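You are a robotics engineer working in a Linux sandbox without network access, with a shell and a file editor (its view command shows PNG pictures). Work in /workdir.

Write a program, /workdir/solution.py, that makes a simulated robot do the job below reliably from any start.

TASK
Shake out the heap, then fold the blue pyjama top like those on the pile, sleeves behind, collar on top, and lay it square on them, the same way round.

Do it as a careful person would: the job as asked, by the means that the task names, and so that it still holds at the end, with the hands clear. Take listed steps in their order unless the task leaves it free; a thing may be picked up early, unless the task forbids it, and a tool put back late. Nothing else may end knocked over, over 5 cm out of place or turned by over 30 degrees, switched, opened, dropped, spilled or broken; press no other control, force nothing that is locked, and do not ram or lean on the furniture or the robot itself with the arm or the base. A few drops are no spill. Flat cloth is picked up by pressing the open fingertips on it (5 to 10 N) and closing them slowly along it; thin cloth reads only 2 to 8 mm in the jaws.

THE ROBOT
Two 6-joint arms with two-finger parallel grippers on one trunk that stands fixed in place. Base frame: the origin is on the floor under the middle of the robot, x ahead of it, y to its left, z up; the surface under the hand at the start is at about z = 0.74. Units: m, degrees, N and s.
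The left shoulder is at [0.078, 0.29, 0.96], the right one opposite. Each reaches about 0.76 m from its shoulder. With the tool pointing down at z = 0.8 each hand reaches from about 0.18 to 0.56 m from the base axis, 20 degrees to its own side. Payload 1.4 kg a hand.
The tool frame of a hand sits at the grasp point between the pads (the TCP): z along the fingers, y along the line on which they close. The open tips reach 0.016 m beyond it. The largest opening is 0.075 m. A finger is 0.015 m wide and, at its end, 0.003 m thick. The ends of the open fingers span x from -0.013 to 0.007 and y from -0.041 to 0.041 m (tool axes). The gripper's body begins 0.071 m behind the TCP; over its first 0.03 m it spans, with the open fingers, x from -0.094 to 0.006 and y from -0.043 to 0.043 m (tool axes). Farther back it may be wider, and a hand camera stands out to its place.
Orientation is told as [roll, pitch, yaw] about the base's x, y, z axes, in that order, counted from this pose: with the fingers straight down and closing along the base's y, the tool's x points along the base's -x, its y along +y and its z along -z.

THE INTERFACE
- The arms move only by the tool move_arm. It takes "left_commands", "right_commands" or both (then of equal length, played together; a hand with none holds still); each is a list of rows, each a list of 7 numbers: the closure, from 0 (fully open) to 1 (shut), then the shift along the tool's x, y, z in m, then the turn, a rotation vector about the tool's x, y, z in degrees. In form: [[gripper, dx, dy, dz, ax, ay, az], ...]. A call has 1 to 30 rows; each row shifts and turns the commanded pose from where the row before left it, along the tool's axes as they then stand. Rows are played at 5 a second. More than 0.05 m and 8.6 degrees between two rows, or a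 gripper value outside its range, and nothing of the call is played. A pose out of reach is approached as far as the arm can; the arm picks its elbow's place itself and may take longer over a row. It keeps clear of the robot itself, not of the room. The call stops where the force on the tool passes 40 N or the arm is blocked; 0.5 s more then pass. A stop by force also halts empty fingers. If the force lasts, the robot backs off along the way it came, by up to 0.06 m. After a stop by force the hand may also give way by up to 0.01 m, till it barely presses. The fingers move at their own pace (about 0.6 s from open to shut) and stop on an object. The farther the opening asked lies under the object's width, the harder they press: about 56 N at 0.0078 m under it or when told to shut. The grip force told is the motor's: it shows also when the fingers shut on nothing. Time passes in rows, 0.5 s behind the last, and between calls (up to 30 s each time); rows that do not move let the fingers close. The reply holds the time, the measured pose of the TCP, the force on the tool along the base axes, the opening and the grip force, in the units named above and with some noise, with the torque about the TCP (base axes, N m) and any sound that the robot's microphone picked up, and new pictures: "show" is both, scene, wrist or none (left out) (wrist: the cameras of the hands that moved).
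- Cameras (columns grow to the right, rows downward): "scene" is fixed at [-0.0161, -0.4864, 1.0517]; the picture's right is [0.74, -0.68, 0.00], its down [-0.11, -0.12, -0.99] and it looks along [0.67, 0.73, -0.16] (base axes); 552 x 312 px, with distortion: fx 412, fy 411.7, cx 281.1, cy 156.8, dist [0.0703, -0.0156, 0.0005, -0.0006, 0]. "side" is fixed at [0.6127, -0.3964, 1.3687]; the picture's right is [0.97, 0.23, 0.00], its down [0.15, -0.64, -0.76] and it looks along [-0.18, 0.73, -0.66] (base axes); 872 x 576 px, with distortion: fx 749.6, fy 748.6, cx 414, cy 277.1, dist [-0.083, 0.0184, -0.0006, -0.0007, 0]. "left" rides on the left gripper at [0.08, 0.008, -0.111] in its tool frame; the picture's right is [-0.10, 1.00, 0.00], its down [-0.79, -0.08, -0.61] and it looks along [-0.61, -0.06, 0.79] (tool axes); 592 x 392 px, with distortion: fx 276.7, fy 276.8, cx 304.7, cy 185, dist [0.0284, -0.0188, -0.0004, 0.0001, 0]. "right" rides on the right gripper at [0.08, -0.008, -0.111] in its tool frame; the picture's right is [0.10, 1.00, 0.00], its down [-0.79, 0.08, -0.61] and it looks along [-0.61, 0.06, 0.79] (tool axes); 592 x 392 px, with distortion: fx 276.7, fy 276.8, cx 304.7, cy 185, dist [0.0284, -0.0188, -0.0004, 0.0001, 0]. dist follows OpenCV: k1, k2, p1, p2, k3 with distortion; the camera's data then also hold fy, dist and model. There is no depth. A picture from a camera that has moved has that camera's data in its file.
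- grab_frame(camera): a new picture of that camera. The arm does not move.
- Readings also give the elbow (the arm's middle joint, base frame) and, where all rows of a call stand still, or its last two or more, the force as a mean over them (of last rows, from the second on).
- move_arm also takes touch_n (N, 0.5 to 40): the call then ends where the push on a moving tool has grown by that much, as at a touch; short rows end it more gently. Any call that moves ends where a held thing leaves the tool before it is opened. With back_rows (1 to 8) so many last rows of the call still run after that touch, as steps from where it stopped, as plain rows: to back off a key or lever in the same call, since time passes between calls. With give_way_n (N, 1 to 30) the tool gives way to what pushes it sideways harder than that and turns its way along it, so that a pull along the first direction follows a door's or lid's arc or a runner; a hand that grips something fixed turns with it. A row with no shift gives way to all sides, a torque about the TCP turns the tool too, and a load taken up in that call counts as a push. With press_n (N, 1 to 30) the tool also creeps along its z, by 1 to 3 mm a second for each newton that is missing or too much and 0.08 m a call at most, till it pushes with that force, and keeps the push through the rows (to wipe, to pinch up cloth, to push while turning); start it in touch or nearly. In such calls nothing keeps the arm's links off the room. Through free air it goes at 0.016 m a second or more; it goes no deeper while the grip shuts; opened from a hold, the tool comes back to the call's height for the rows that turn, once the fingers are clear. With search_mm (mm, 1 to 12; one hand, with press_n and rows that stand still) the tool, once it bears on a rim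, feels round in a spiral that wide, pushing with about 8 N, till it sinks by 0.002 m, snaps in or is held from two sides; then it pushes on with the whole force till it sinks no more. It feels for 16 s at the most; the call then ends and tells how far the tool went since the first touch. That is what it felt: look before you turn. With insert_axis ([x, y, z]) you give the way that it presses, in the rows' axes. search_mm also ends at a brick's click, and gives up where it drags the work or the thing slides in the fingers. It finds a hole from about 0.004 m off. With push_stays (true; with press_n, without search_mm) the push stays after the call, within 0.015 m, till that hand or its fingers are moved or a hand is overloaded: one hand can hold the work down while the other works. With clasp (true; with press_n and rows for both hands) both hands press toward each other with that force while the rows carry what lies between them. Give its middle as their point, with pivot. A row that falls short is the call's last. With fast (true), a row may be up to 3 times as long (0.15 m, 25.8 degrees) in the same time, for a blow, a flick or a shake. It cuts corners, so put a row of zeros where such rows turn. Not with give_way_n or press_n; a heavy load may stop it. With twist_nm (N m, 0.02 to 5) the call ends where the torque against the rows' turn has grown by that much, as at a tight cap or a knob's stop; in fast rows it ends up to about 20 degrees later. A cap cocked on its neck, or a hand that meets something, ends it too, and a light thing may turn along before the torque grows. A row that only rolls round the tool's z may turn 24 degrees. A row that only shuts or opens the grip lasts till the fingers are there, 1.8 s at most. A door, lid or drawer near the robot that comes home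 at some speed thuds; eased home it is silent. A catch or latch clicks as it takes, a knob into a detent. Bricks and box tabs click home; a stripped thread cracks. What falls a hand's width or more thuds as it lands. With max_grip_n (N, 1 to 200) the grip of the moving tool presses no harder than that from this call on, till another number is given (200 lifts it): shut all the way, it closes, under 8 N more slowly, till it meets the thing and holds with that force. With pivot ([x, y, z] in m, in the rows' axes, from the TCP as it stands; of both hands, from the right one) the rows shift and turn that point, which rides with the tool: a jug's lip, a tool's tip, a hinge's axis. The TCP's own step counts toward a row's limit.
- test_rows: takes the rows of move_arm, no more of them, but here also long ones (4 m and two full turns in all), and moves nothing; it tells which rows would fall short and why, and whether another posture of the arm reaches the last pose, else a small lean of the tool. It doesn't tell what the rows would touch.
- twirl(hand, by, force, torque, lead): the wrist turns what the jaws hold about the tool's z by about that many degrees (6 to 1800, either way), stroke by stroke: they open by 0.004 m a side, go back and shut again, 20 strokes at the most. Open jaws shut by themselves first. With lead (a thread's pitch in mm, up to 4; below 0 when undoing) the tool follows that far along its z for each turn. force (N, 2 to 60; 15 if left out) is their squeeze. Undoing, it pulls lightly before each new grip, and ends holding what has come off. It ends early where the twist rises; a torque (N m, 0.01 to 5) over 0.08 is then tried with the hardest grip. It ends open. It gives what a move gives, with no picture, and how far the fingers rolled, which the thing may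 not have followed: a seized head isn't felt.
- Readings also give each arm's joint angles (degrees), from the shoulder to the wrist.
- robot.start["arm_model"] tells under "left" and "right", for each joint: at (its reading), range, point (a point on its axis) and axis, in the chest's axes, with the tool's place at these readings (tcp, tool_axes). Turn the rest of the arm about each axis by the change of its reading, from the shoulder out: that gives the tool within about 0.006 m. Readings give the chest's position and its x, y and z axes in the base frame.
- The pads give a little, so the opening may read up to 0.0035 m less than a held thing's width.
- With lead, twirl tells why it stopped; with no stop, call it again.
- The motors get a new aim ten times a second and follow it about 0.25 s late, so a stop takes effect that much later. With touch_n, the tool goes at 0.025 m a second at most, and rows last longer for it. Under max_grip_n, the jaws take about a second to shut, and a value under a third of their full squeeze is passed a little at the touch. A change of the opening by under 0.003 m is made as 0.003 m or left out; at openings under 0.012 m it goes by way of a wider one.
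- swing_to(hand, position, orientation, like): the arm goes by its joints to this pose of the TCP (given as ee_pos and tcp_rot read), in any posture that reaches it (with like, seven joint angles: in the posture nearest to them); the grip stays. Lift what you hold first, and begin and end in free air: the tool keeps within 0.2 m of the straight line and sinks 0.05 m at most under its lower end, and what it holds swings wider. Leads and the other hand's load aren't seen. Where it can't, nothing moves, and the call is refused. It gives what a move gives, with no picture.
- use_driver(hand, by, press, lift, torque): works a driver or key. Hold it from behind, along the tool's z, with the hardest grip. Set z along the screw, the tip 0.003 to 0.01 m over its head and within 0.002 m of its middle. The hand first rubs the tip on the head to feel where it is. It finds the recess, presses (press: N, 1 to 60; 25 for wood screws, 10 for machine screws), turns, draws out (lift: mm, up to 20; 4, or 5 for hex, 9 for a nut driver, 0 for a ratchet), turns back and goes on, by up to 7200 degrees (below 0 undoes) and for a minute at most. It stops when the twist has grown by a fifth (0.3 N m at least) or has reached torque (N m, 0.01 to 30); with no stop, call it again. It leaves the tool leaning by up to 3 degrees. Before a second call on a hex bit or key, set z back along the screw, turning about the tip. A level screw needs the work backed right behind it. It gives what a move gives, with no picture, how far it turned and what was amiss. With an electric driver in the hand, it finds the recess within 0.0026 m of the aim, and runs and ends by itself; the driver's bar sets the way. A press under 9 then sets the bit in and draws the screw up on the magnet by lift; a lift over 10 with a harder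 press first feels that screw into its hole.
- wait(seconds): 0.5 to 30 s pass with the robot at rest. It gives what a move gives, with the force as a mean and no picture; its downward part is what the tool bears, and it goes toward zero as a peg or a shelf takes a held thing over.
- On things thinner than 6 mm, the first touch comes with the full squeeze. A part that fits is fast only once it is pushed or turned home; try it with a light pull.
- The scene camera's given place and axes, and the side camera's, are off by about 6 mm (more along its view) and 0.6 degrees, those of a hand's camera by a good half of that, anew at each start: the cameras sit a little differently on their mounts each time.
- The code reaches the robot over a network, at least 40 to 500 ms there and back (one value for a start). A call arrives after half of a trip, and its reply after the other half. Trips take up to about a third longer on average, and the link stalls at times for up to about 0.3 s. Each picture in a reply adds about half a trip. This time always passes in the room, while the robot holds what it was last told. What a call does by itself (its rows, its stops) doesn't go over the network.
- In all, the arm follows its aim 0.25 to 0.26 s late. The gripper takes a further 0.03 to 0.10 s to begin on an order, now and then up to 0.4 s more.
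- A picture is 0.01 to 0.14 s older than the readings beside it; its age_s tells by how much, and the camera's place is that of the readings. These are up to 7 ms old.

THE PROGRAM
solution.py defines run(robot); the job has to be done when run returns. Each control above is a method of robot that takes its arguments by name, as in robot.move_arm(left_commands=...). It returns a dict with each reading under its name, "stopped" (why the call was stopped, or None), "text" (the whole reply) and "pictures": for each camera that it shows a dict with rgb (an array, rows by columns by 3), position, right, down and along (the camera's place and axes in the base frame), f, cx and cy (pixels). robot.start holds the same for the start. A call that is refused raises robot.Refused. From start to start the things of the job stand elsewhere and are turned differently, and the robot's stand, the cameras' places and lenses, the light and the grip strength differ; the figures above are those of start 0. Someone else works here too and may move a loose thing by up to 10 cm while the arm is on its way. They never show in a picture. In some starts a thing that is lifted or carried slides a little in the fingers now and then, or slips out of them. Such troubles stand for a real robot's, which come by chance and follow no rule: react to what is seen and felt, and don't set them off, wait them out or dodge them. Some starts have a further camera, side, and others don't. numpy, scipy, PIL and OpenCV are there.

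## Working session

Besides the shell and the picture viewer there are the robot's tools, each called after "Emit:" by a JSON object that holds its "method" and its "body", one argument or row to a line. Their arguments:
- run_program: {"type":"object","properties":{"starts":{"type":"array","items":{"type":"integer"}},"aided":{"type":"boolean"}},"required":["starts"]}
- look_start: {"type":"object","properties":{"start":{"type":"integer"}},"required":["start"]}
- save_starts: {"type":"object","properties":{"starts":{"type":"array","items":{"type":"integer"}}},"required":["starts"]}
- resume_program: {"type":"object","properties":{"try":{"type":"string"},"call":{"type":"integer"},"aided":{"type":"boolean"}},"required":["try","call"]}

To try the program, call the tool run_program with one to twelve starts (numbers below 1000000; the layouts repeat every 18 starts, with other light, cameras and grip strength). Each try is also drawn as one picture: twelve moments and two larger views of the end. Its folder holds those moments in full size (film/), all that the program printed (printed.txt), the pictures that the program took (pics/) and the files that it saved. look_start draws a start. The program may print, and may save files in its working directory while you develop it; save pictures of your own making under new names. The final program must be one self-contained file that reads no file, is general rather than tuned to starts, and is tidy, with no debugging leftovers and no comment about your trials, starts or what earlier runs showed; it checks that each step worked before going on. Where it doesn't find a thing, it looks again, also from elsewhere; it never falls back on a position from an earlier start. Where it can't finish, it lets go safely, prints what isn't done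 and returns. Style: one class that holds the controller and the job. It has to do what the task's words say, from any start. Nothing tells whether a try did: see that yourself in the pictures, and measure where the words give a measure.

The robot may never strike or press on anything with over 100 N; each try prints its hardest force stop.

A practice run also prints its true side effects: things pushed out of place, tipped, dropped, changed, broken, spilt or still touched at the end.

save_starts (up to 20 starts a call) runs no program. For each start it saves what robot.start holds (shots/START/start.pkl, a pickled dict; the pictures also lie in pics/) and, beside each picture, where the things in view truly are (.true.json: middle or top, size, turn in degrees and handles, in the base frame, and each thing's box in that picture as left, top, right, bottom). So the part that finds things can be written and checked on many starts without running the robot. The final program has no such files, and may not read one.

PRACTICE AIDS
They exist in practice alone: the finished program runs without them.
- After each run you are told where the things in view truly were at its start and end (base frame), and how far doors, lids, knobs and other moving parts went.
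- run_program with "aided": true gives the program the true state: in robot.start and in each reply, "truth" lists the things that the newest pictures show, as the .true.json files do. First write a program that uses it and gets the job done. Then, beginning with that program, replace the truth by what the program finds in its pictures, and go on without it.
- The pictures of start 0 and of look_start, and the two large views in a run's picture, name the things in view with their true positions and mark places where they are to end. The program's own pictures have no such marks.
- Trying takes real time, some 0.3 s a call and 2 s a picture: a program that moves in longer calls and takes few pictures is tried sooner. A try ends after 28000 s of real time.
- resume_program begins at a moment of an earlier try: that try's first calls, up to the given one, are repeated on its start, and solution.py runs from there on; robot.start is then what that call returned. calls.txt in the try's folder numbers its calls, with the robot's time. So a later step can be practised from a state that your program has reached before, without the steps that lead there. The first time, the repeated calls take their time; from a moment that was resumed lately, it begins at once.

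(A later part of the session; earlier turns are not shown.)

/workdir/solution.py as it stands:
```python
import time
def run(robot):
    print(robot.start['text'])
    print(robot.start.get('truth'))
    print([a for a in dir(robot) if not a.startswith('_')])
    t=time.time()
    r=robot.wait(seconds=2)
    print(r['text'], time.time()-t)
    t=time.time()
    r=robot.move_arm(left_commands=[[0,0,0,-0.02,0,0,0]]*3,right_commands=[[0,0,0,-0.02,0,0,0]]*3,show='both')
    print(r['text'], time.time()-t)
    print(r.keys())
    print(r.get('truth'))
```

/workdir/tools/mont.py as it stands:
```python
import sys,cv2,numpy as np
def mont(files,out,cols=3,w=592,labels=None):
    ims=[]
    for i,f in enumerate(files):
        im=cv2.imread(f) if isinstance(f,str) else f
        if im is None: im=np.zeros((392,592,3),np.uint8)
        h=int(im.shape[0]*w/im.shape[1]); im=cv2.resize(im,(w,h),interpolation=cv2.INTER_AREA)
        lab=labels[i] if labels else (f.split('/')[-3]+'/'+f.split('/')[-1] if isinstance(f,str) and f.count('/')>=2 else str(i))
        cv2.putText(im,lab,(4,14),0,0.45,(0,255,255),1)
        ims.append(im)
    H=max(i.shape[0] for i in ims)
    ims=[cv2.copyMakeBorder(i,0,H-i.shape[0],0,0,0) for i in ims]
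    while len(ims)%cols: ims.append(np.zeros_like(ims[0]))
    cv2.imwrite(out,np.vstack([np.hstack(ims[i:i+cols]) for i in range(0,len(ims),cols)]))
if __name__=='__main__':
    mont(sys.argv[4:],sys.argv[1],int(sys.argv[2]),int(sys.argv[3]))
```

View /workdir/tmp/a.png

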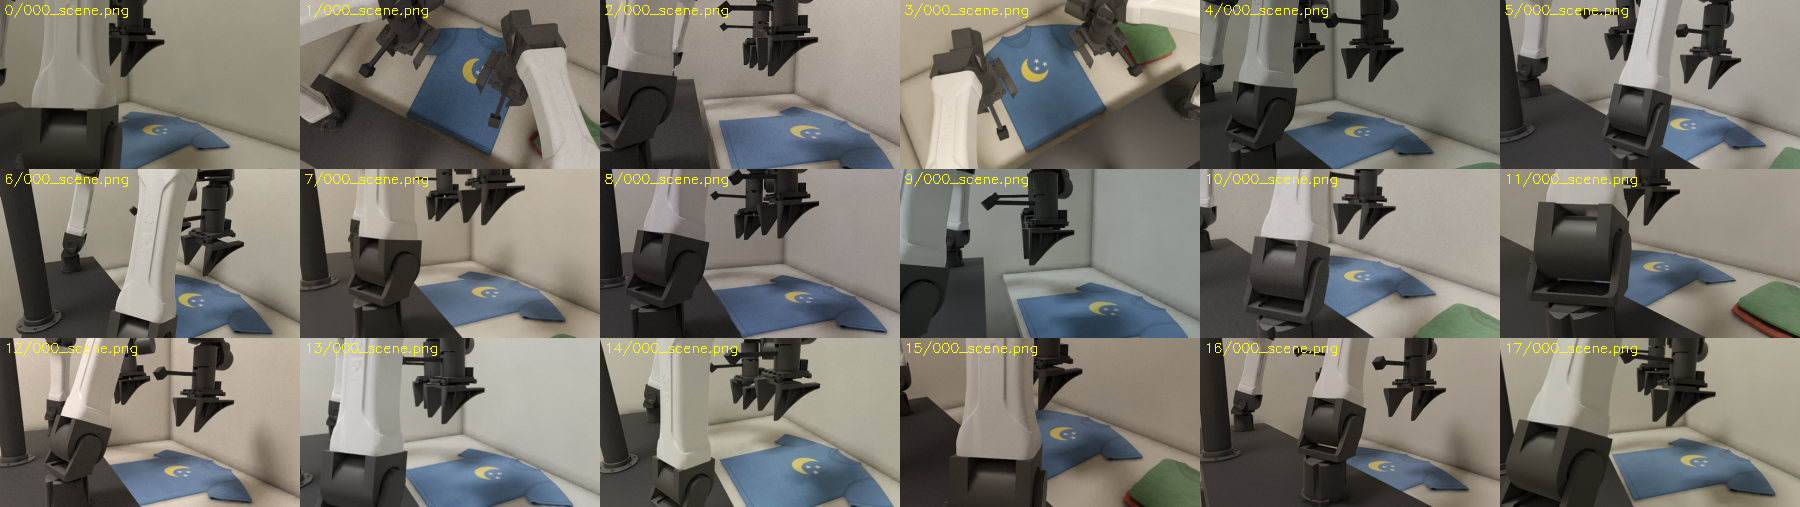

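```bash
cd /workdir; mkdir -p dev; cat > dev/lib.py <<'E'
import time, pickle
import numpy as np, cv2
from scipy.spatial.transform import Rotation as Rot
np.set_printoptions(precision=4,suppress=True,linewidth=160)
HANDS=('left','right')
SIDE={'left':1,'right':-1}
R0=np.diag([-1.,1,-1])
TABLE=0.74
def rpy(a): return Rot.from_euler('xyz',a,degrees=True).as_matrix()@R0
def to_rpy(R): return Rot.from_matrix(R@R0).as_euler('xyz',degrees=True)
def ori(yaw=0,tilt=0,lean=0): return rpy([lean,-tilt,yaw])
def ik(hand,p,R):
    base=np.array([0.06,0.3*SIDE[hand],0.96])
    P5=p-0.1663*R[:,2]-0.044*R[:,0]-base
    a=np.arctan2(P5[1],P5[0]); e=np.array([np.cos(a),np.sin(a),0]); n=np.array([-e[1],e[0],0])
    z=R[:,2]; b=np.arcsin(np.clip(z@n,-1,1)); u=z-(z@n)*n; u/=np.linalg.norm(u)+1e-12
    W=P5-0.074*u; r=W@e-0.02; h=W[2]; d=np.hypot(r,h); L1,L2=0.264,0.2522
    c=(d*d-L1*L1-L2*L2)/(2*L1*L2); bend=np.arccos(np.clip(c,-1,1))
    q2=np.arctan2(r,h)-np.arctan2(L2*np.sin(bend),L1+L2*np.cos(bend)); q3=bend+np.radians(13.76)
    q4=(np.arctan2(u@e,u[2])-q2-q3+np.pi)%(2*np.pi)-np.pi
    v=np.cross(n,u); q6=np.arctan2(np.cross(v,R[:,0])@z,v@R[:,0])
    return np.degrees([a,q2,q3,q4,b,q6]),L1+L2-d
def margin(hand,p,R):
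    q,sp=ik(hand,p,R)
    return min(sp*500,q[1]+88,118-q[1],175-q[2],88-abs(q[3]),88-abs(q[4]),118-abs(q[5]))
def K_of(c): return np.array([[c['f'],0,c['cx']],[0,c.get('fy',c['f']),c['cy']],[0,0,1.]])
def cam_R(c): return np.array([c['right'],c['down'],c['along']],float)
def project(c,P):
    P=np.asarray(P,float).reshape(-1,3); X=(P-c['position'])@cam_R(c).T
    z=np.maximum(X[:,2],1e-6); x=X[:,0]/z; y=X[:,1]/z; k1,k2,p1,p2,k3=c['dist']; r2=x*x+y*y
    f=1+k1*r2+k2*r2*r2
    u=x*f+2*p1*x*y+p2*(r2+2*x*x); v=y*f+p1*(r2+2*y*y)+2*p2*x*y
    out=np.c_[c['f']*u+c['cx'],c['fy']*v+c['cy']]; out[(X[:,2]<0.01)|(r2>2.2)]=-1e4
    return out
def rays(c,uv):
    n=cv2.undistortPoints(np.asarray(uv,float).reshape(-1,1,2),K_of(c),np.array(c['dist'],float)).reshape(-1,2)
    return np.c_[n,np.ones(len(n))]@cam_R(c)
def on_plane(c,uv,z):
    d=rays(c,uv); return c['position']+d*((z-c['position'][2])/d[:,2])[:,None]
def topview(c,z=0.743,box=(0.1,0.8,-0.7,0.5),res=0.002,img=None):
    xs=np.arange(box[1],box[0],-res); ys=np.arange(box[3],box[2],-res)
    X,Y=np.meshgrid(xs,ys,indexing='ij'); uv=project(c,np.c_[X.ravel(),Y.ravel(),np.full(X.size,z)]).astype(np.float32)
    return cv2.remap(c['rgb'] if img is None else img,uv[:,0].reshape(X.shape),uv[:,1].reshape(X.shape),cv2.INTER_LINEAR)

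class Bot:
    def __init__(s,robot):
        s.robot=robot; s.r=robot.start; s.log=[]; s.truth=robot.start.get('truth')
        s.cmd={h:s.pose(h) for h in HANDS}
        s.grip={h:(0. if s.r[h+'_grip_width']>0.07 else 1. if s.r[h+'_grip_width']<0.015 else 1-s.r[h+'_grip_width']/0.075) for h in HANDS}
    def pose(s,h): return np.array(s.r[h+'_ee_pos'],float),rpy(s.r[h+'_tcp_rot'])
    def note(s,r):
        s.r=r
        if r.get('truth'): s.truth=r['truth']
    def thing(s,n):
        for t in s.truth or []:
            if n in t['name']: return t
    def say(s,tag=''):
        out=f"[{s.r['time_s']:.1f}] {tag}"
        for h in HANDS:
            p,R=s.pose(h)
            out+=f" | {h[0]} p{p} e{(p-s.cmd[h][0])*1000} rot{np.array(s.r[h+'_tcp_rot'])} F{s.r[h+'_wrist_force']} w{s.r[h+'_grip_width']*1000:.1f}"
        if s.r.get('stopped'): out+=' STOP '+str(s.r['stopped'])
        for k in s.r:
            if 'reach' in k: out+=' '+k+str(s.r[k])
        print(out)
    def rows(s,h,path):
        p,R=s.cmd[h]; out=[]
        for q,Q,g in path:
            out.append([float(np.clip(g,0,1)),*map(float,R.T@(q-p)),*map(float,Rot.from_matrix(R.T@Q).as_rotvec(degrees=True))]); p,R=q,Q
        return out
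    def play(s,paths,**kw):
        n=max(len(v) for v in paths.values())
        paths={h:v+[v[-1]]*(n-len(v)) for h,v in paths.items()}
        for i in range(0,n,30):
            a={h+'_commands':s.rows(h,v[i:i+30]) for h,v in paths.items()}
            s.note(s.robot.move_arm(**a,**kw))
            for h,v in paths.items():
                q,Q,g=v[i:i+30][-1]; s.cmd[h]=(q,Q); s.grip[h]=g
            if s.r.get('stopped') or 'press_n' in kw:
                for h in paths: s.cmd[h]=s.pose(h)
                if s.r.get('stopped'): break
        return s.r
    def go(s,step=0.03,turn=7.,hold=0,**kw):
        "left=[(p,R,g),...] waypoints, equally many for both hands"
        way={h:kw.pop(h) for h in HANDS if h in kw}
        way={h:(w if isinstance(w,list) else [w]) for h,w in way.items() if w is not None}
        cur={h:(*s.cmd[h],s.grip[h]) for h in way}; paths={h:[] for h in way}
        for k in range(len(next(iter(way.values())))):
            tg={}; n=1
            for h in way:
                w=list(way[h][k])+[None]*2
                tg[h]=tuple(cur[h][j] if w[j] is None else (np.array(w[j],float) if j<2 else w[j]) for j in range(3))
                n=max(n,np.linalg.norm(tg[h][0]-cur[h][0])/step,np.degrees(Rot.from_matrix(cur[h][1].T@tg[h][1]).magnitude())/turn)
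            n=int(np.ceil(n-1e-6))
            for h in way:
                p,R,g=cur[h]; q,Q,G=tg[h]; rv=Rot.from_matrix(R.T@Q).as_rotvec()
                paths[h]+=[(p+(q-p)*i/n,R@Rot.from_rotvec(rv*i/n).as_matrix(),g+(G-g)*i/n) for i in range(1,n+1)]
            cur=tg
        for h in way:
            paths[h]+=[paths[h][-1]]*hold
            m=min(margin(h,q,Q) for q,Q,_ in paths[h])
            if m<0: print('  WARN margin',h,round(m,1))
        return s.play(paths,**kw)
    def snap(s,tag,cams=('side','scene')):
        out={}
        for c in cams:
            try: r=s.robot.grab_frame(camera=c)
            except s.robot.Refused as e: continue
            out[c]=r['pictures'][c]
            if r.get('truth'): s.truth=r['truth']
            cv2.imwrite(f'v_{len(s.log):02d}_{tag}_{c}.png',out[c]['rgb'][:,:,::-1])
        s.log.append(dict(tag=tag,pics=out,truth=s.truth,r={k:v for k,v in s.r.items() if k!='pictures'}))
        return out
    def save(s): pickle.dump(s.log,open('log.pkl','wb'))
def run(robot):
    b=Bot(robot); t=time.time()
    try: main(b)
    finally: b.save(); print('real',time.time()-t)
E
cat > mk.sh <<'E'
#!/bin/bash
cd /workdir; cat dev/lib.py "$@" > solution.py; python3 -m py_compile solution.py
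E
chmod +x mk.sh
cat > dev/e1.py <<'E'
def main(b):
    T=b.thing('blue'); oc=np.array(T['own_corners'])
    b.say('start')
    b.go(left=([0.35,0.25,0.9],ori()),right=([0.35,-0.2,0.9],ori())); b.say('moved')
    for i in range(3):
        b.go(left=(None,),right=(None,),hold=1); b.say('still')
    for h in HANDS: print(h,ik(h,*b.pose(h))[0],b.r[h+'_joint angles'])
    for i in range(4):
        b.go(left=(b.cmd['left'][0]+[0.002,0,0],),right=(b.cmd['right'][0]+[0,0,0.002],)); b.say('small')
    b.snap('a',('left','right','side','scene'))
    b.go(left=([0.35,0.15,1.1],ori(0,25)),right=([0.35,-0.15,1.1],ori(0,25))); b.say('high')
    b.snap('b',('left','right'))
    pl=oc[0]+[0.02,-0.06,0]; pr=oc[1]+[0.02,0.06,0]
    b.go(left=([*pl[:2],0.80],ori()),right=([*pr[:2],0.80],ori())); b.say('above')
    b.snap('c',('left','right'))
    b.go(left=([*pl[:2],0.775],ori()),right=([*pr[:2],0.775],ori())); b.say('near')
    r=b.go(left=(None,),right=(None,),hold=11,press_n=7); b.say('press'); print(r['text'])
    b.snap('d',('left','right','side'))
    r=b.play({h:[(*b.cmd[h],g) for g in np.linspace(0.1,1,10)]+[(*b.cmd[h],1)]*2 for h in HANDS},press_n=7); b.say('closed'); print(r['text'])
    b.snap('e',('left','right','side'))
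    b.go(left=(b.cmd['left'][0]+[0,0,0.08],),right=(b.cmd['right'][0]+[0,0,0.08],),step=0.015); b.say('lift')
    b.snap('f',('left','right','side','scene'))
    b.go(left=([*pl[:2]+[0.1,0],1.05],ori(0,30)),right=([*pr[:2]+[0.1,0],1.05],ori(0,30))); b.say('lift')
    b.snap('g',('left','right','side','scene'))
    b.go(left=([*pl[:2]+[0.1,0],1.24],ori(0,60)),right=([*pr[:2]+[0.1,0],1.24],ori(0,60))); b.say('lift')
    b.snap('h',('left','right','side','scene'))
E
./mk.sh dev/e1.py
```

```text
(no output)
```

Emit:
{"method": "run_program", "body": {
  "starts": [0],
  "aided": true
}}

```text
start 0: the program ran to its end; ended at 41 s after 42 calls; force stops 0; side effects: pyjama top is still touched; picture: runs/005_start0/film.png
truly, at the start (base frame, m): blue pyjama top middle [0.513, 0.102, 0.742], its own corners (two of the hem, then the upper outer ends) [[0.283, 0.27, 0.742], [0.28, -0.063, 0.742], [0.626, -0.151, 0.743], [0.63, 0.353, 0.743]], the middle of its top edge [0.716, 0.1, 0.742], 100% lying open
truly, at the end (base frame, m): blue pyjama top middle [0.431, 0.203, 0.995], its own corners (two of the hem, then the upper outer ends) [[0.403, 0.221, 1.172], [0.4, 0.231, 0.983], [0.423, 0.139, 0.778], [0.385, 0.232, 0.911]], the middle of its top edge [0.527, 0.171, 0.847], 11% lying open
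bow: [0.197, 0.2571, 1.193]
right_ee_pos: [0.301, -0.0049, 0.7582]
right_tcp_rot: [-0.6, 0.0, 0.2]
right_wrist_force: [-0.2, 0.1, 10.4]
right_mean force: [-0.02, -0.64, 5.9]
right_wrist_torque: [-0.37, 0.0, 0.04]
right_grip_width: 0.0749
right_grasp_force: 0.0
right_joint angles: [46.2, 45.2, 0.0, 94.2, 41.0, 90.5, 46.0]
right_elbow: [0.204, -0.15, 1.1459]
left joints allow a turn about the tool's z of: [140.0, -100.0]
right joints allow a turn about the tool's z of: [70.0, -170.0]
chest position: [-0.0002, -0.0, 0.96]
chest axes: [[1.0, 0.0, 0.0002], [0.0, 1.0, 0.0001], [-0.0002, -0.0001, 1.0]]
[30.8] closed | l p[0.3011 0.2096 0.7569] e[0. 0. 0.] rot[-0.1  0.7  0.3] F[-1.4, -0.8, 9.9] w4.3 | r p[ 0.2987 -0.0054  0.7568] e[0. 0. 0.] rot[-0.7  0.6  0.2] F[0.6, -0.7, 8.7] w0.0
time_s: 30.8
left_ee_pos: [0.3011, 0.2096, 0.7569]
left_tcp_rot: [-0.1, 0.7, 0.3]
left_wrist_force: [-1.4, -0.8, 9.9]
left_mean force: [-0.5, 0.12, 8.92]
left_wrist_torque: [-0.06, -0.02, 0.02]
left_grip_width: 0.0043
left_grasp_force: 54.3
left_joint angles: [17.4, 27.9, 0.0, 127.0, 25.7, 89.7, 17.6]
left_elbow: [0.197, 0.2571, 1.193]
right_ee_pos: [0.2987, -0.0054, 0.7568]
right_tcp_rot: [-0.7, 0.6, 0.2]
right_wrist_force: [0.6, -0.7, 8.7]
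right_mean force: [0.35, -1.49, 8.53]
right_wrist_torque: [0.01, -0.05, 0.0]
right_grip_width: 0.0
right_grasp_force: 16.1
right_joint angles: [46.2, 45.5, 0.0, 94.2, 41.2, 90.1, 46.0]
right_elbow: [0.204, -0.1499, 1.145]
left joints allow a turn about the tool's z of: [140.0, -100.0]
right joints allow a turn about the tool's z of: [70.0, -170.0]
chest position: [-0.0001, -0.0001, 0.96]
chest axes: [[1.0, 0.0, 0.0002], [0.0, 1.0, 0.0001], [-0.0002, -0.0001, 1.0]]
[33.5] lift | l p[0.3043 0.2085 0.8309] e[ 3.2 -1.1 -6. ] rot[-0.4 -0.4  0.1] F[-0.6, 0.4, -1.9] w4.3 | r p[ 0.3014 -0.0026  0.8288] e[ 2.7  2.8 -8. ] rot[ 0.2 -0.3  0.3] F[-0.4, -0.3, -2.4] w0.0
[36.8] lift | l p[0.4043 0.2063 1.0458] e[ 1.3 -3.7 -4.2] rot[ -1.3 -30.8   0.5] F[0.5, -0.8, -2.7] w4.3 | r p[0.3994 0.0024 1.0491] e[-0.6  5.4 -0.9] rot[  3.  -30.9  -2. ] F[-3.1, -2.9, -2.6] w0.0
  WARN margin right -12.3
[39.5] lift | l p[0.4    0.2059 1.2091] e[ -3.   -4.1 -30.9] rot[ -2.3 -56.2   1.5] F[-0.2, 1.9, -2.9] w4.3 | r p[ 0.3968 -0.0044  1.1804] e[ -3.2  -1.4 -59.6] rot[  2.8 -52.   -2.1] F[1.1, 1.5, 0.8] w0.0 right hand out of reach, approached as far as the arm canrow 6 (row 6: joint 4 at its end (1 is at the shoulder); short by 0.029 m and 4.0 degrees)
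real 167.35681629180908
```

```bash
cd /workdir; ls runs/005_start0 ; grep -E '^\[|^left \[|^right \[|WARN' runs/005_start0/printed.txt; cd runs/005_start0; python3 ../../tools/mont.py ../../tmp/a.png 4 480 $(find . -name 'v_*' | sort)
```

```text
calls.txt
film
film.png
log.pkl
pics
printed.txt
solution.py
v_00_a_left.png
v_00_a_right.png
v_00_a_scene.png
v_00_a_side.png
v_01_b_left.png
v_01_b_right.png
v_02_c_left.png
v_02_c_right.png
v_03_d_left.png
v_03_d_right.png
v_03_d_side.png
v_04_e_left.png
v_04_e_right.png
v_04_e_side.png
v_05_f_left.png
v_05_f_right.png
v_05_f_scene.png
v_05_f_side.png
v_06_g_left.png
v_06_g_right.png
v_06_g_scene.png
v_06_g_side.png
v_07_h_left.png
v_07_h_right.png
v_07_h_scene.png
v_07_h_side.png
[0.0] start | l p[0.3009 0.1455 1.0189] e[0. 0. 0.] rot[-0.7 -0.2 -0.6] F[0.7, 0.5, -0.3] w74.9 | r p[ 0.2622 -0.0758  1.008 ] e[0. 0. 0.] rot[0.6 0.  0.5] F[-0.7, -0.7, 0.1] w74.9
[2.1] moved | l p[0.3472 0.2488 0.9032] e[-2.8 -1.2  3.2] rot[-0.1  0.3  0.6] F[-0.7, -0.4, 1.2] w74.9 | r p[ 0.3473 -0.2003  0.9017] e[-2.7 -0.3  1.7] rot[ 0.   0.4 -0.6] F[-0.8, -0.6, 1.9] w74.9
[3.2] still | l p[0.3486 0.2489 0.9025] e[-1.4 -1.1  2.5] rot[-0.1  0.2  0.4] F[-0.7, 0.4, 1.9] w74.9 | r p[ 0.3482 -0.1995  0.9005] e[-1.8  0.5  0.5] rot[ 0.   0.4 -0.4] F[-1.5, 0.0, 0.3] w74.9
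[4.3] still | l p[0.3486 0.249  0.9025] e[-1.4 -1.   2.5] rot[-0.1  0.2  0.4] F[-0.8, 0.4, 0.7] w74.9 | r p[ 0.3482 -0.1995  0.9005] e[-1.8  0.5  0.5] rot[ 0.   0.4 -0.4] F[-1.1, -0.5, -0.3] w74.9
[5.4] still | l p[0.3485 0.249  0.9024] e[-1.5 -1.   2.4] rot[-0.1  0.2  0.4] F[0.4, -0.2, 1.0] w74.9 | r p[ 0.3482 -0.1995  0.9005] e[-1.8  0.5  0.5] rot[ 0.   0.4 -0.4] F[-1.3, -0.8, 0.5] w74.9
left [ -8.6043  16.5004 103.512   60.1695  -0.1301  -9.0042] [8.6, 16.4, 0.0, 103.6, 60.1, 89.9, 9.0]
right [ 16.7272  19.019  100.6431  60.7202   0.1178  17.1268] [16.7, 19.0, 0.0, 100.7, 60.7, 89.9, 17.1]
[6.2] small | l p[0.3496 0.2488 0.9011] e[-2.4 -1.2  1.1] rot[-0.1  0.3  0.4] F[-3.3, -0.3, -0.4] w74.9 | r p[ 0.3492 -0.1997  0.9013] e[-0.8  0.3 -0.7] rot[ 0.1  0.2 -0.4] F[-2.7, 0.0, -1.1] w74.9
[7.1] small | l p[0.3518 0.2485 0.9011] e[-2.2 -1.5  1.1] rot[-0.1  0.2  0.3] F[-3.4, 0.3, -1.3] w74.9 | r p[ 0.3505 -0.1994  0.9023] e[ 0.5  0.6 -1.7] rot[ 0.1  0.  -0.4] F[-1.7, -0.6, -1.4] w74.9
[8.0] small | l p[0.355  0.2485 0.9015] e[-1.  -1.5  1.5] rot[-0.1  0.1  0.4] F[-3.5, -0.3, -0.7] w74.9 | r p[ 0.351  -0.1993  0.9043] e[ 1.   0.7 -1.7] rot[ 0.1  0.  -0.4] F[-1.4, -0.2, -2.3] w74.9
[8.9] small | l p[0.3568 0.2489 0.9005] e[-1.2 -1.1  0.5] rot[-0.1  0.1  0.4] F[-3.7, -0.8, -1.0] w74.9 | r p[ 0.351  -0.1991  0.9058] e[ 1.   0.9 -2.2] rot[ 0.1  0.  -0.4] F[-1.4, -1.1, -1.6] w74.9
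[12.5] high | l p[0.3511 0.1476 1.1008] e[ 1.1 -2.4  0.8] rot[ -0.6 -25.4  -0.6] F[-2.1, 1.8, -3.7] w74.9 | r p[ 0.3516 -0.1468  1.0998] e[ 1.6  3.2 -0.2] rot[  0.5 -25.2   0.4] F[0.4, 0.3, -2.2] w74.9
[16.0] above | l p[0.2999 0.2122 0.8028] e[-3.1  2.2  2.8] rot[0.9 0.6 0.5] F[-0.5, -0.4, 1.8] w74.9 | r p[ 0.3003 -0.0074  0.8023] e[ 0.3 -4.4  2.3] rot[-0.9 -0.1  0.4] F[-1.8, -2.9, 0.9] w74.9
[17.4] near | l p[0.2995 0.2122 0.7767] e[-3.5  2.2  1.7] rot[0.9 0.8 0.4] F[0.0, -0.3, 1.0] w74.9 | r p[ 0.2997 -0.0059  0.7783] e[-0.3 -2.9  3.3] rot[-0.9  0.2  0.3] F[-0.1, 0.3, 1.4] w74.9
[20.4] press | l p[0.3022 0.2112 0.7567] e[0. 0. 0.] rot[0.4 0.3 0.2] F[-0.7, 0.6, 14.4] w74.9 | r p[ 0.301  -0.0049  0.7582] e[0. 0. 0.] rot[-0.6  0.   0.2] F[-0.2, 0.1, 10.4] w74.9
[30.8] closed | l p[0.3011 0.2096 0.7569] e[0. 0. 0.] rot[-0.1  0.7  0.3] F[-1.4, -0.8, 9.9] w4.3 | r p[ 0.2987 -0.0054  0.7568] e[0. 0. 0.] rot[-0.7  0.6  0.2] F[0.6, -0.7, 8.7] w0.0
[33.5] lift | l p[0.3043 0.2085 0.8309] e[ 3.2 -1.1 -6. ] rot[-0.4 -0.4  0.1] F[-0.6, 0.4, -1.9] w4.3 | r p[ 0.3014 -0.0026  0.8288] e[ 2.7  2.8 -8. ] rot[ 0.2 -0.3  0.3] F[-0.4, -0.3, -2.4] w0.0
[36.8] lift | l p[0.4043 0.2063 1.0458] e[ 1.3 -3.7 -4.2] rot[ -1.3 -30.8   0.5] F[0.5, -0.8, -2.7] w4.3 | r p[0.3994 0.0024 1.0491] e[-0.6  5.4 -0.9] rot[  3.  -30.9  -2. ] F[-3.1, -2.9, -2.6] w0.0
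  WARN margin right -12.3
[39.5] lift | l p[0.4    0.2059 1.2091] e[ -3.   -4.1 -30.9] rot[ -2.3 -56.2   1.5] F[-0.2, 1.9, -2.9] w4.3 | r p[ 0.3968 -0.0044  1.1804] e[ -3.2  -1.4 -59.6] rot[  2.8 -52.   -2.1] F[1.1, 1.5, 0.8] w0.0 right hand out of reach, approached as far as the arm canrow 6 (row 6: joint 4 at its end (1 is at the shoulder); short by 0.029 m and 4.0 degrees)
```

View /workdir/tmp/a.png

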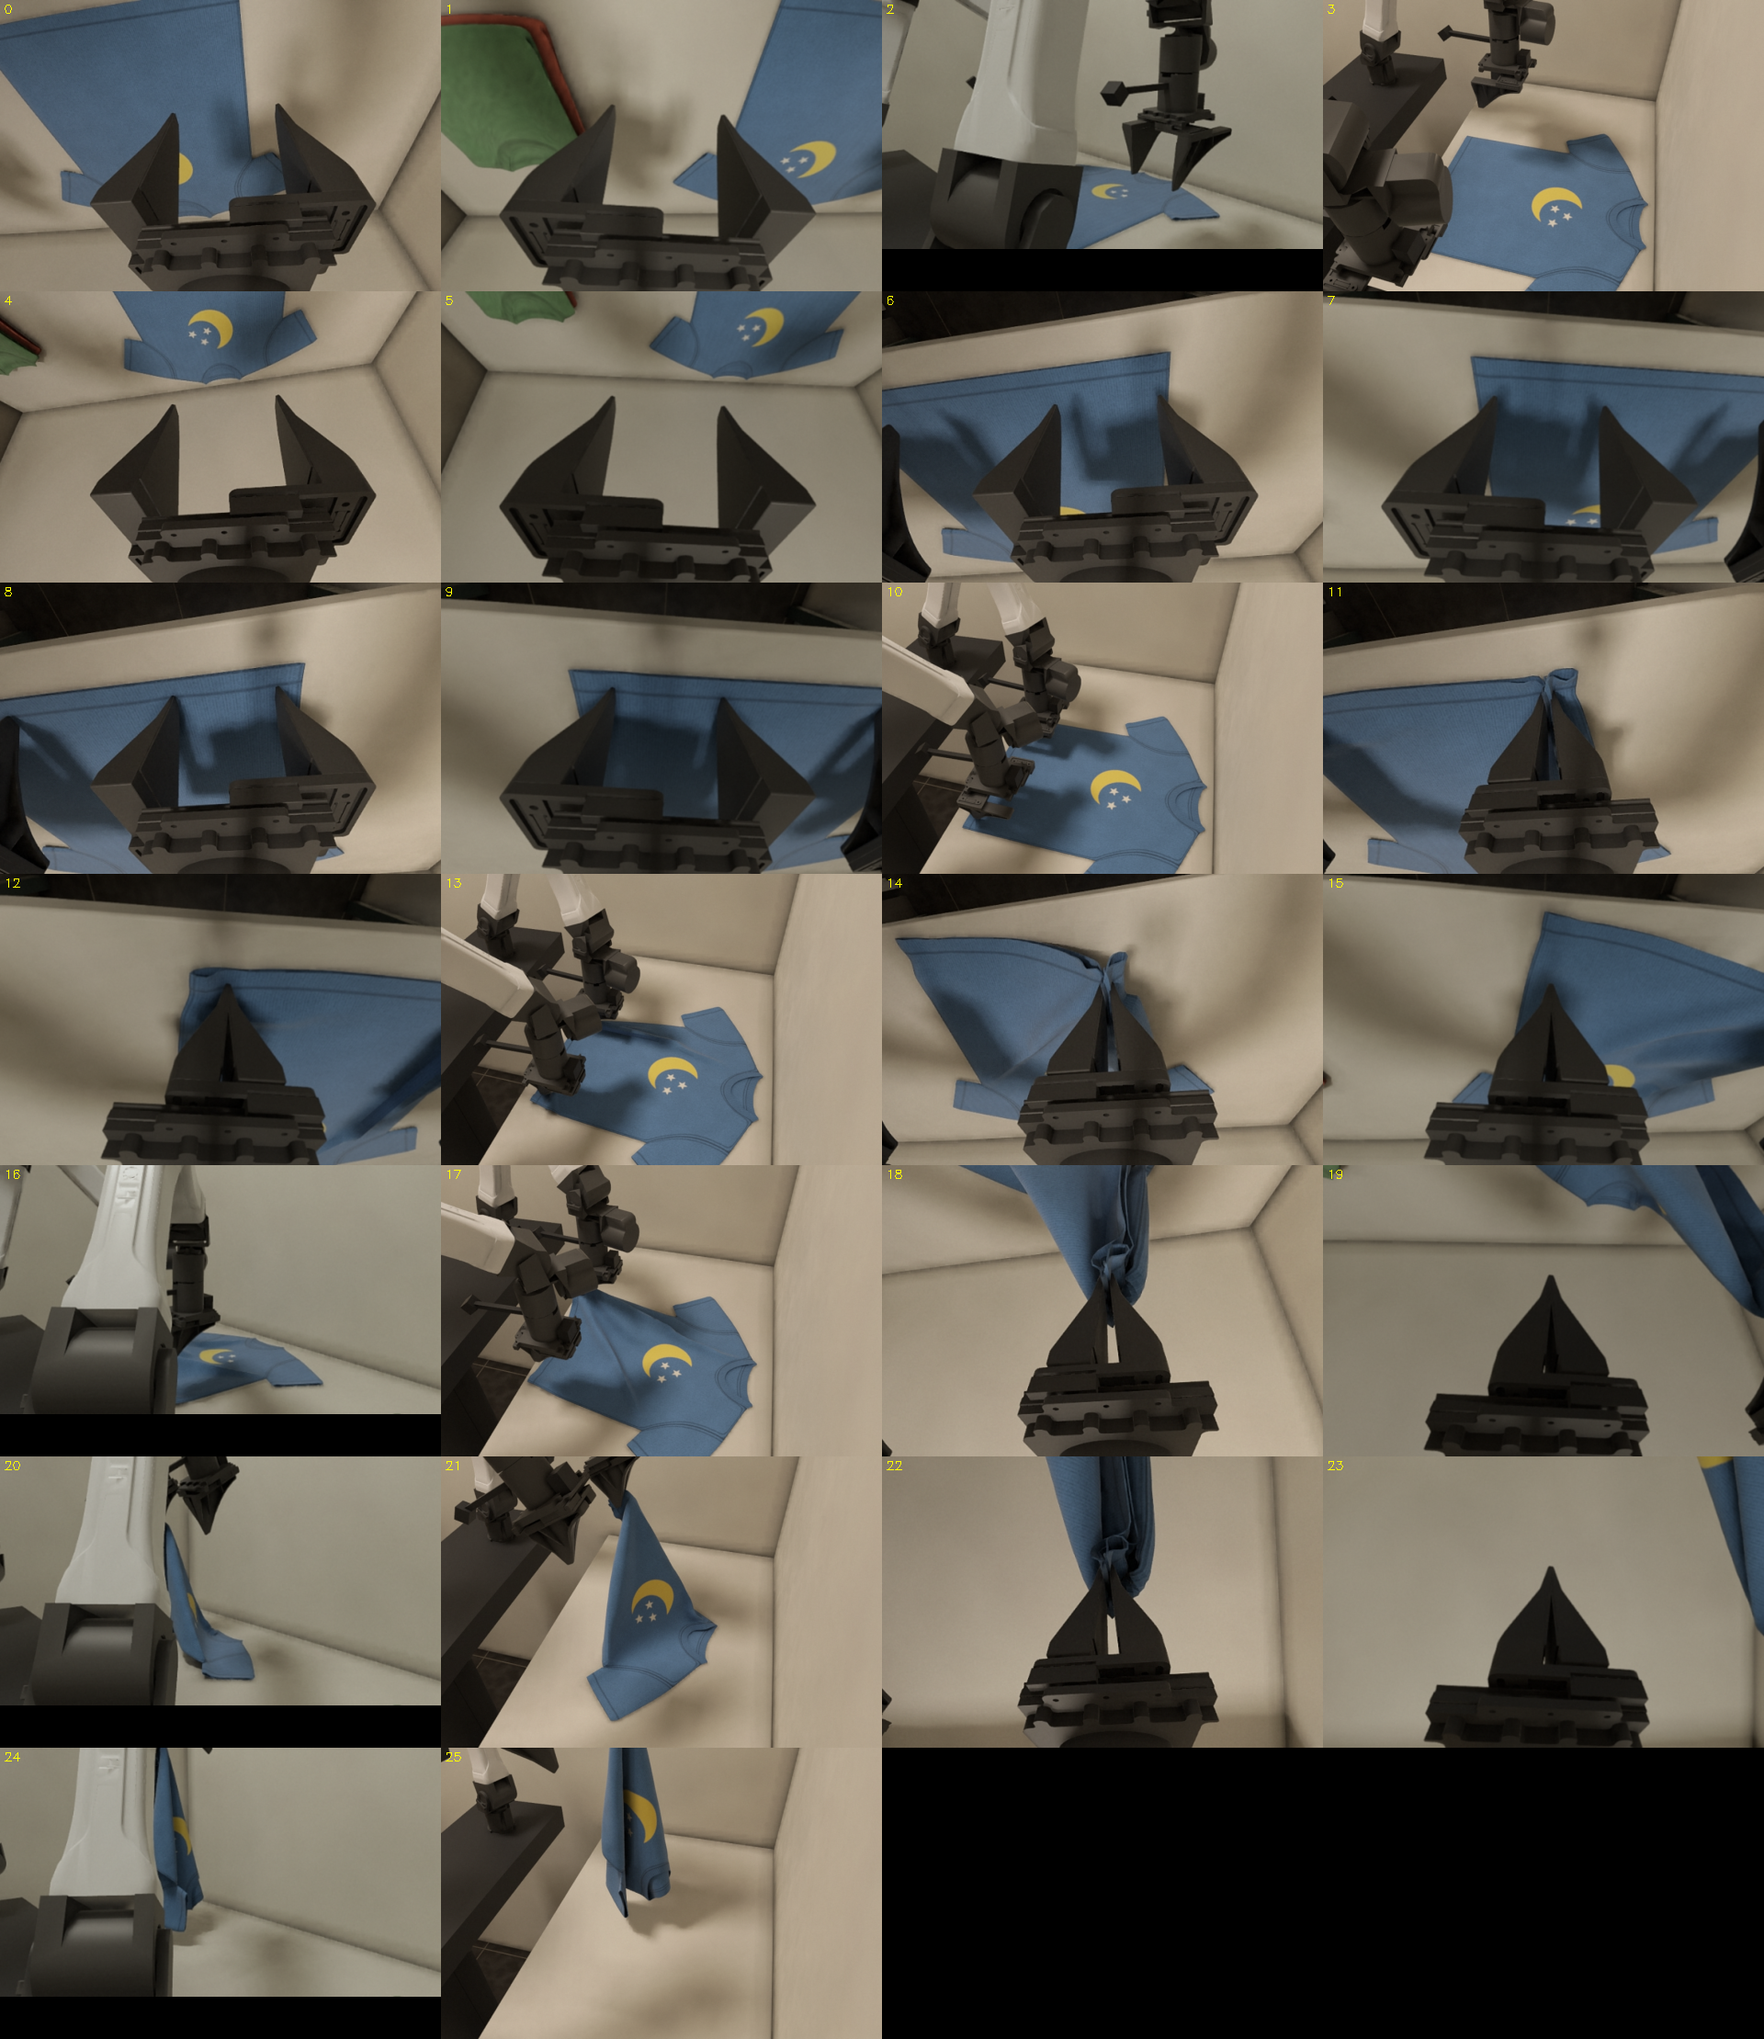

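```bash
cd /workdir; python3 - <<'E'
import sys; sys.path.insert(0,'dev')
from lib import *
L=pickle.load(open('runs/005_start0/log.pkl','rb'))
a=L[0]['pics']['side']; 
tv=topview(a,box=(0.2,0.8,-0.25,0.45),res=0.0007)
d=pickle.load(open('shots/9/start.pkl','rb'))
cv2.imwrite('tmp/a.png',tv[:,:,::-1])
ims=[cv2.resize(L[i]['pics'][h]['rgb'][60:260,140:460,::-1],None,fx=2.5,fy=2.5,interpolation=cv2.INTER_CUBIC) for i in (3,4) for h in HANDS]
cv2.imwrite('tmp/b.png',np.vstack([np.hstack(ims[:2]),np.hstack(ims[2:])]))
for i in (3,4):
  for h in HANDS: print(L[i]['r'][h+'_wrist_force'],L[i]['r'][h+'_wrist_torque'],L[i]['r'][h+'_mean force'])
E
```

```text
[-0.7, 0.6, 14.4] [-0.09, -0.06, 0.04] [-0.34, -0.13, 4.04]
[-0.2, 0.1, 10.4] [-0.37, 0.0, 0.04] [-0.02, -0.64, 5.9]
[-1.4, -0.8, 9.9] [-0.06, -0.02, 0.02] [-0.5, 0.12, 8.92]
[0.6, -0.7, 8.7] [0.01, -0.05, 0.0] [0.35, -1.49, 8.53]
```

View /workdir/tmp/a.png

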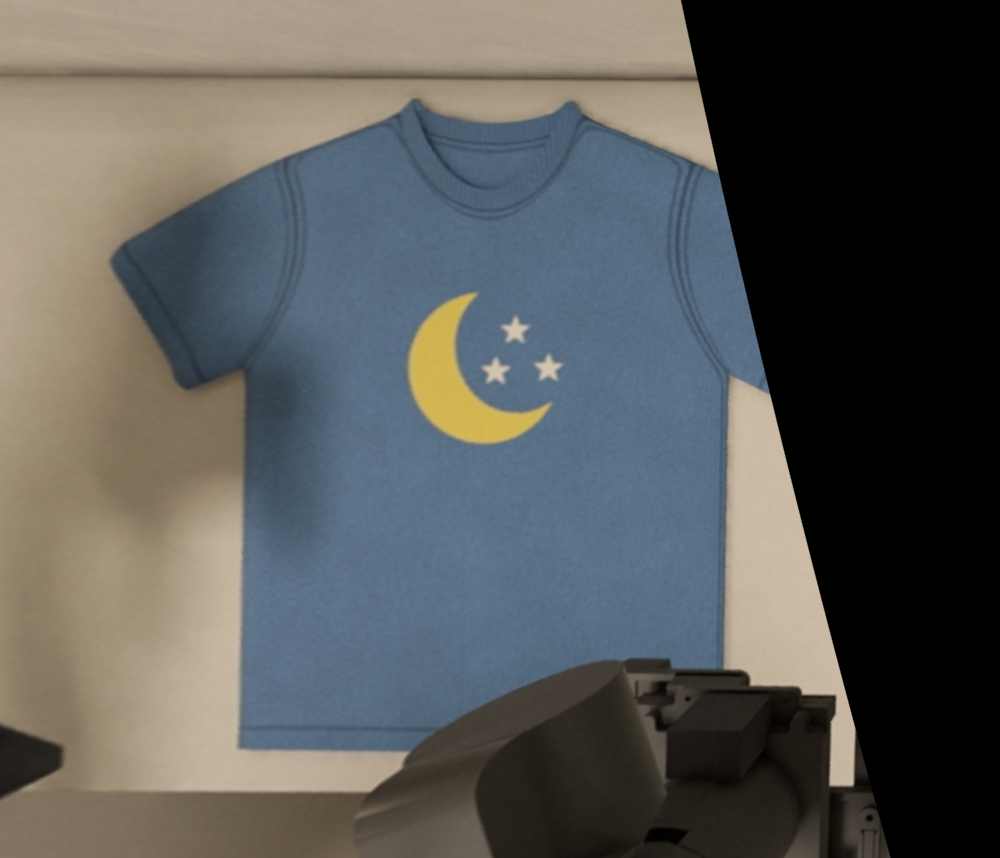

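View /workdir/tmp/b.png

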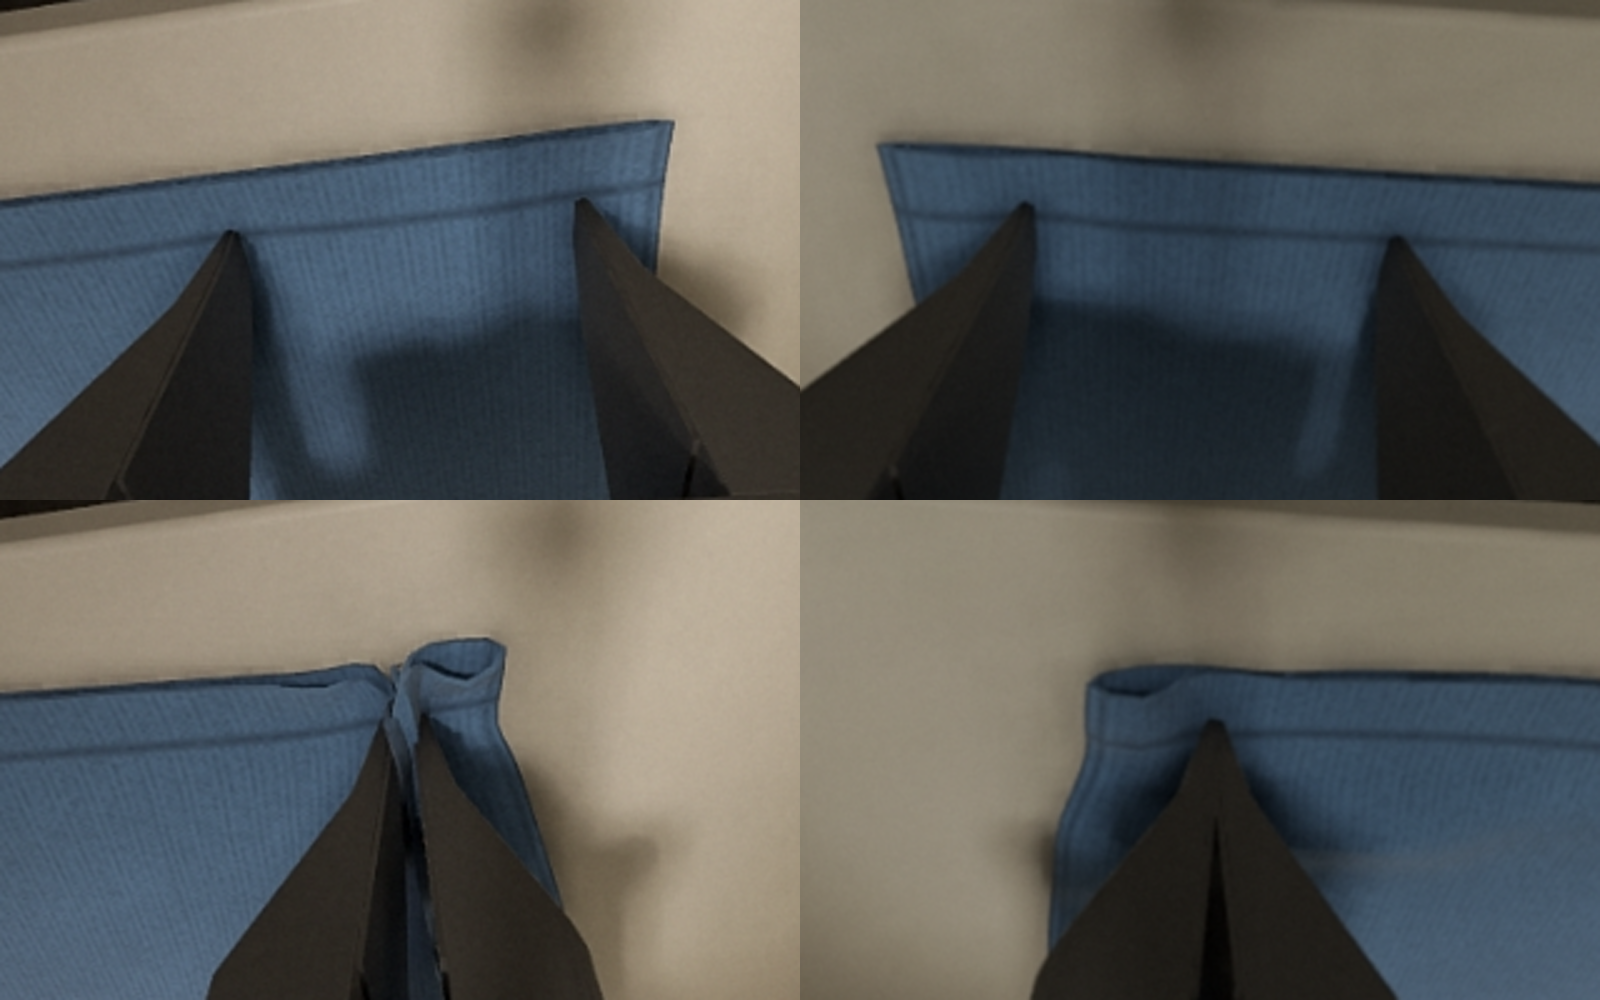

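```bash
cd /workdir; cat > dev/e2.py <<'E'
def main(b):
    T=b.thing('blue'); oc=np.array(T['own_corners']); c=np.array(T['centre']); hx=oc[:2,0].mean()
    print('T',T)
    b.log.append(dict(tag='start',pics=b.r['pictures'],truth=b.truth,r={k:v for k,v in b.r.items() if k!='pictures'}))
    P=[(0.30,0.13,1.0,0,0,0),(0.30,0.22,1.0,-30,0,0),(0.42,0.15,0.95,0,0,0),(0.45,0.2,1.0,-90,0,0),(0.40,0.13,0.90,0,-15,0),(0.55,0.18,0.9,0,25,0),(0.35,0.2,0.95,0,0,-20),(0.30,0.13,1.0,0,0,0),(0.36,0.15,0.86,0,0,0)]
    for x,y,z,yaw,tilt,lean in P:
        b.go(**{h:([x,c[1]+SIDE[h]*y,z],ori(SIDE[h]*yaw,tilt,SIDE[h]*lean),1) for h in HANDS},hold=2,step=0.05); b.say('pose')
        b.snap('p',HANDS)
    pts={'left':oc[0]+[0.10,-0.06,0],'right':oc[1]+[0.10,0.06,0]}
    b.go(**{h:([*pts[h][:2],0.80],ori(),0) for h in HANDS})
    for lean in (-6,-3,0,3,6):
        b.go(**{h:([*pts[h][:2],0.768],ori(0,0,lean),0) for h in HANDS},hold=2); 
        print('free',lean,[(b.r[h+'_wrist_force'],b.r[h+'_wrist_torque']) for h in HANDS])
        b.go(left=(None,),right=(None,),hold=9,press_n=7)
        print('pres',lean,[(b.r[h+'_ee_pos'][2],b.r[h+'_tcp_rot'][0],b.r[h+'_wrist_force'],b.r[h+'_wrist_torque']) for h in HANDS])
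    b.go(**{h:([*pts[h][:2],0.85],ori(),0) for h in HANDS})
E
./mk.sh dev/e2.py
```

```text
(no output)
```

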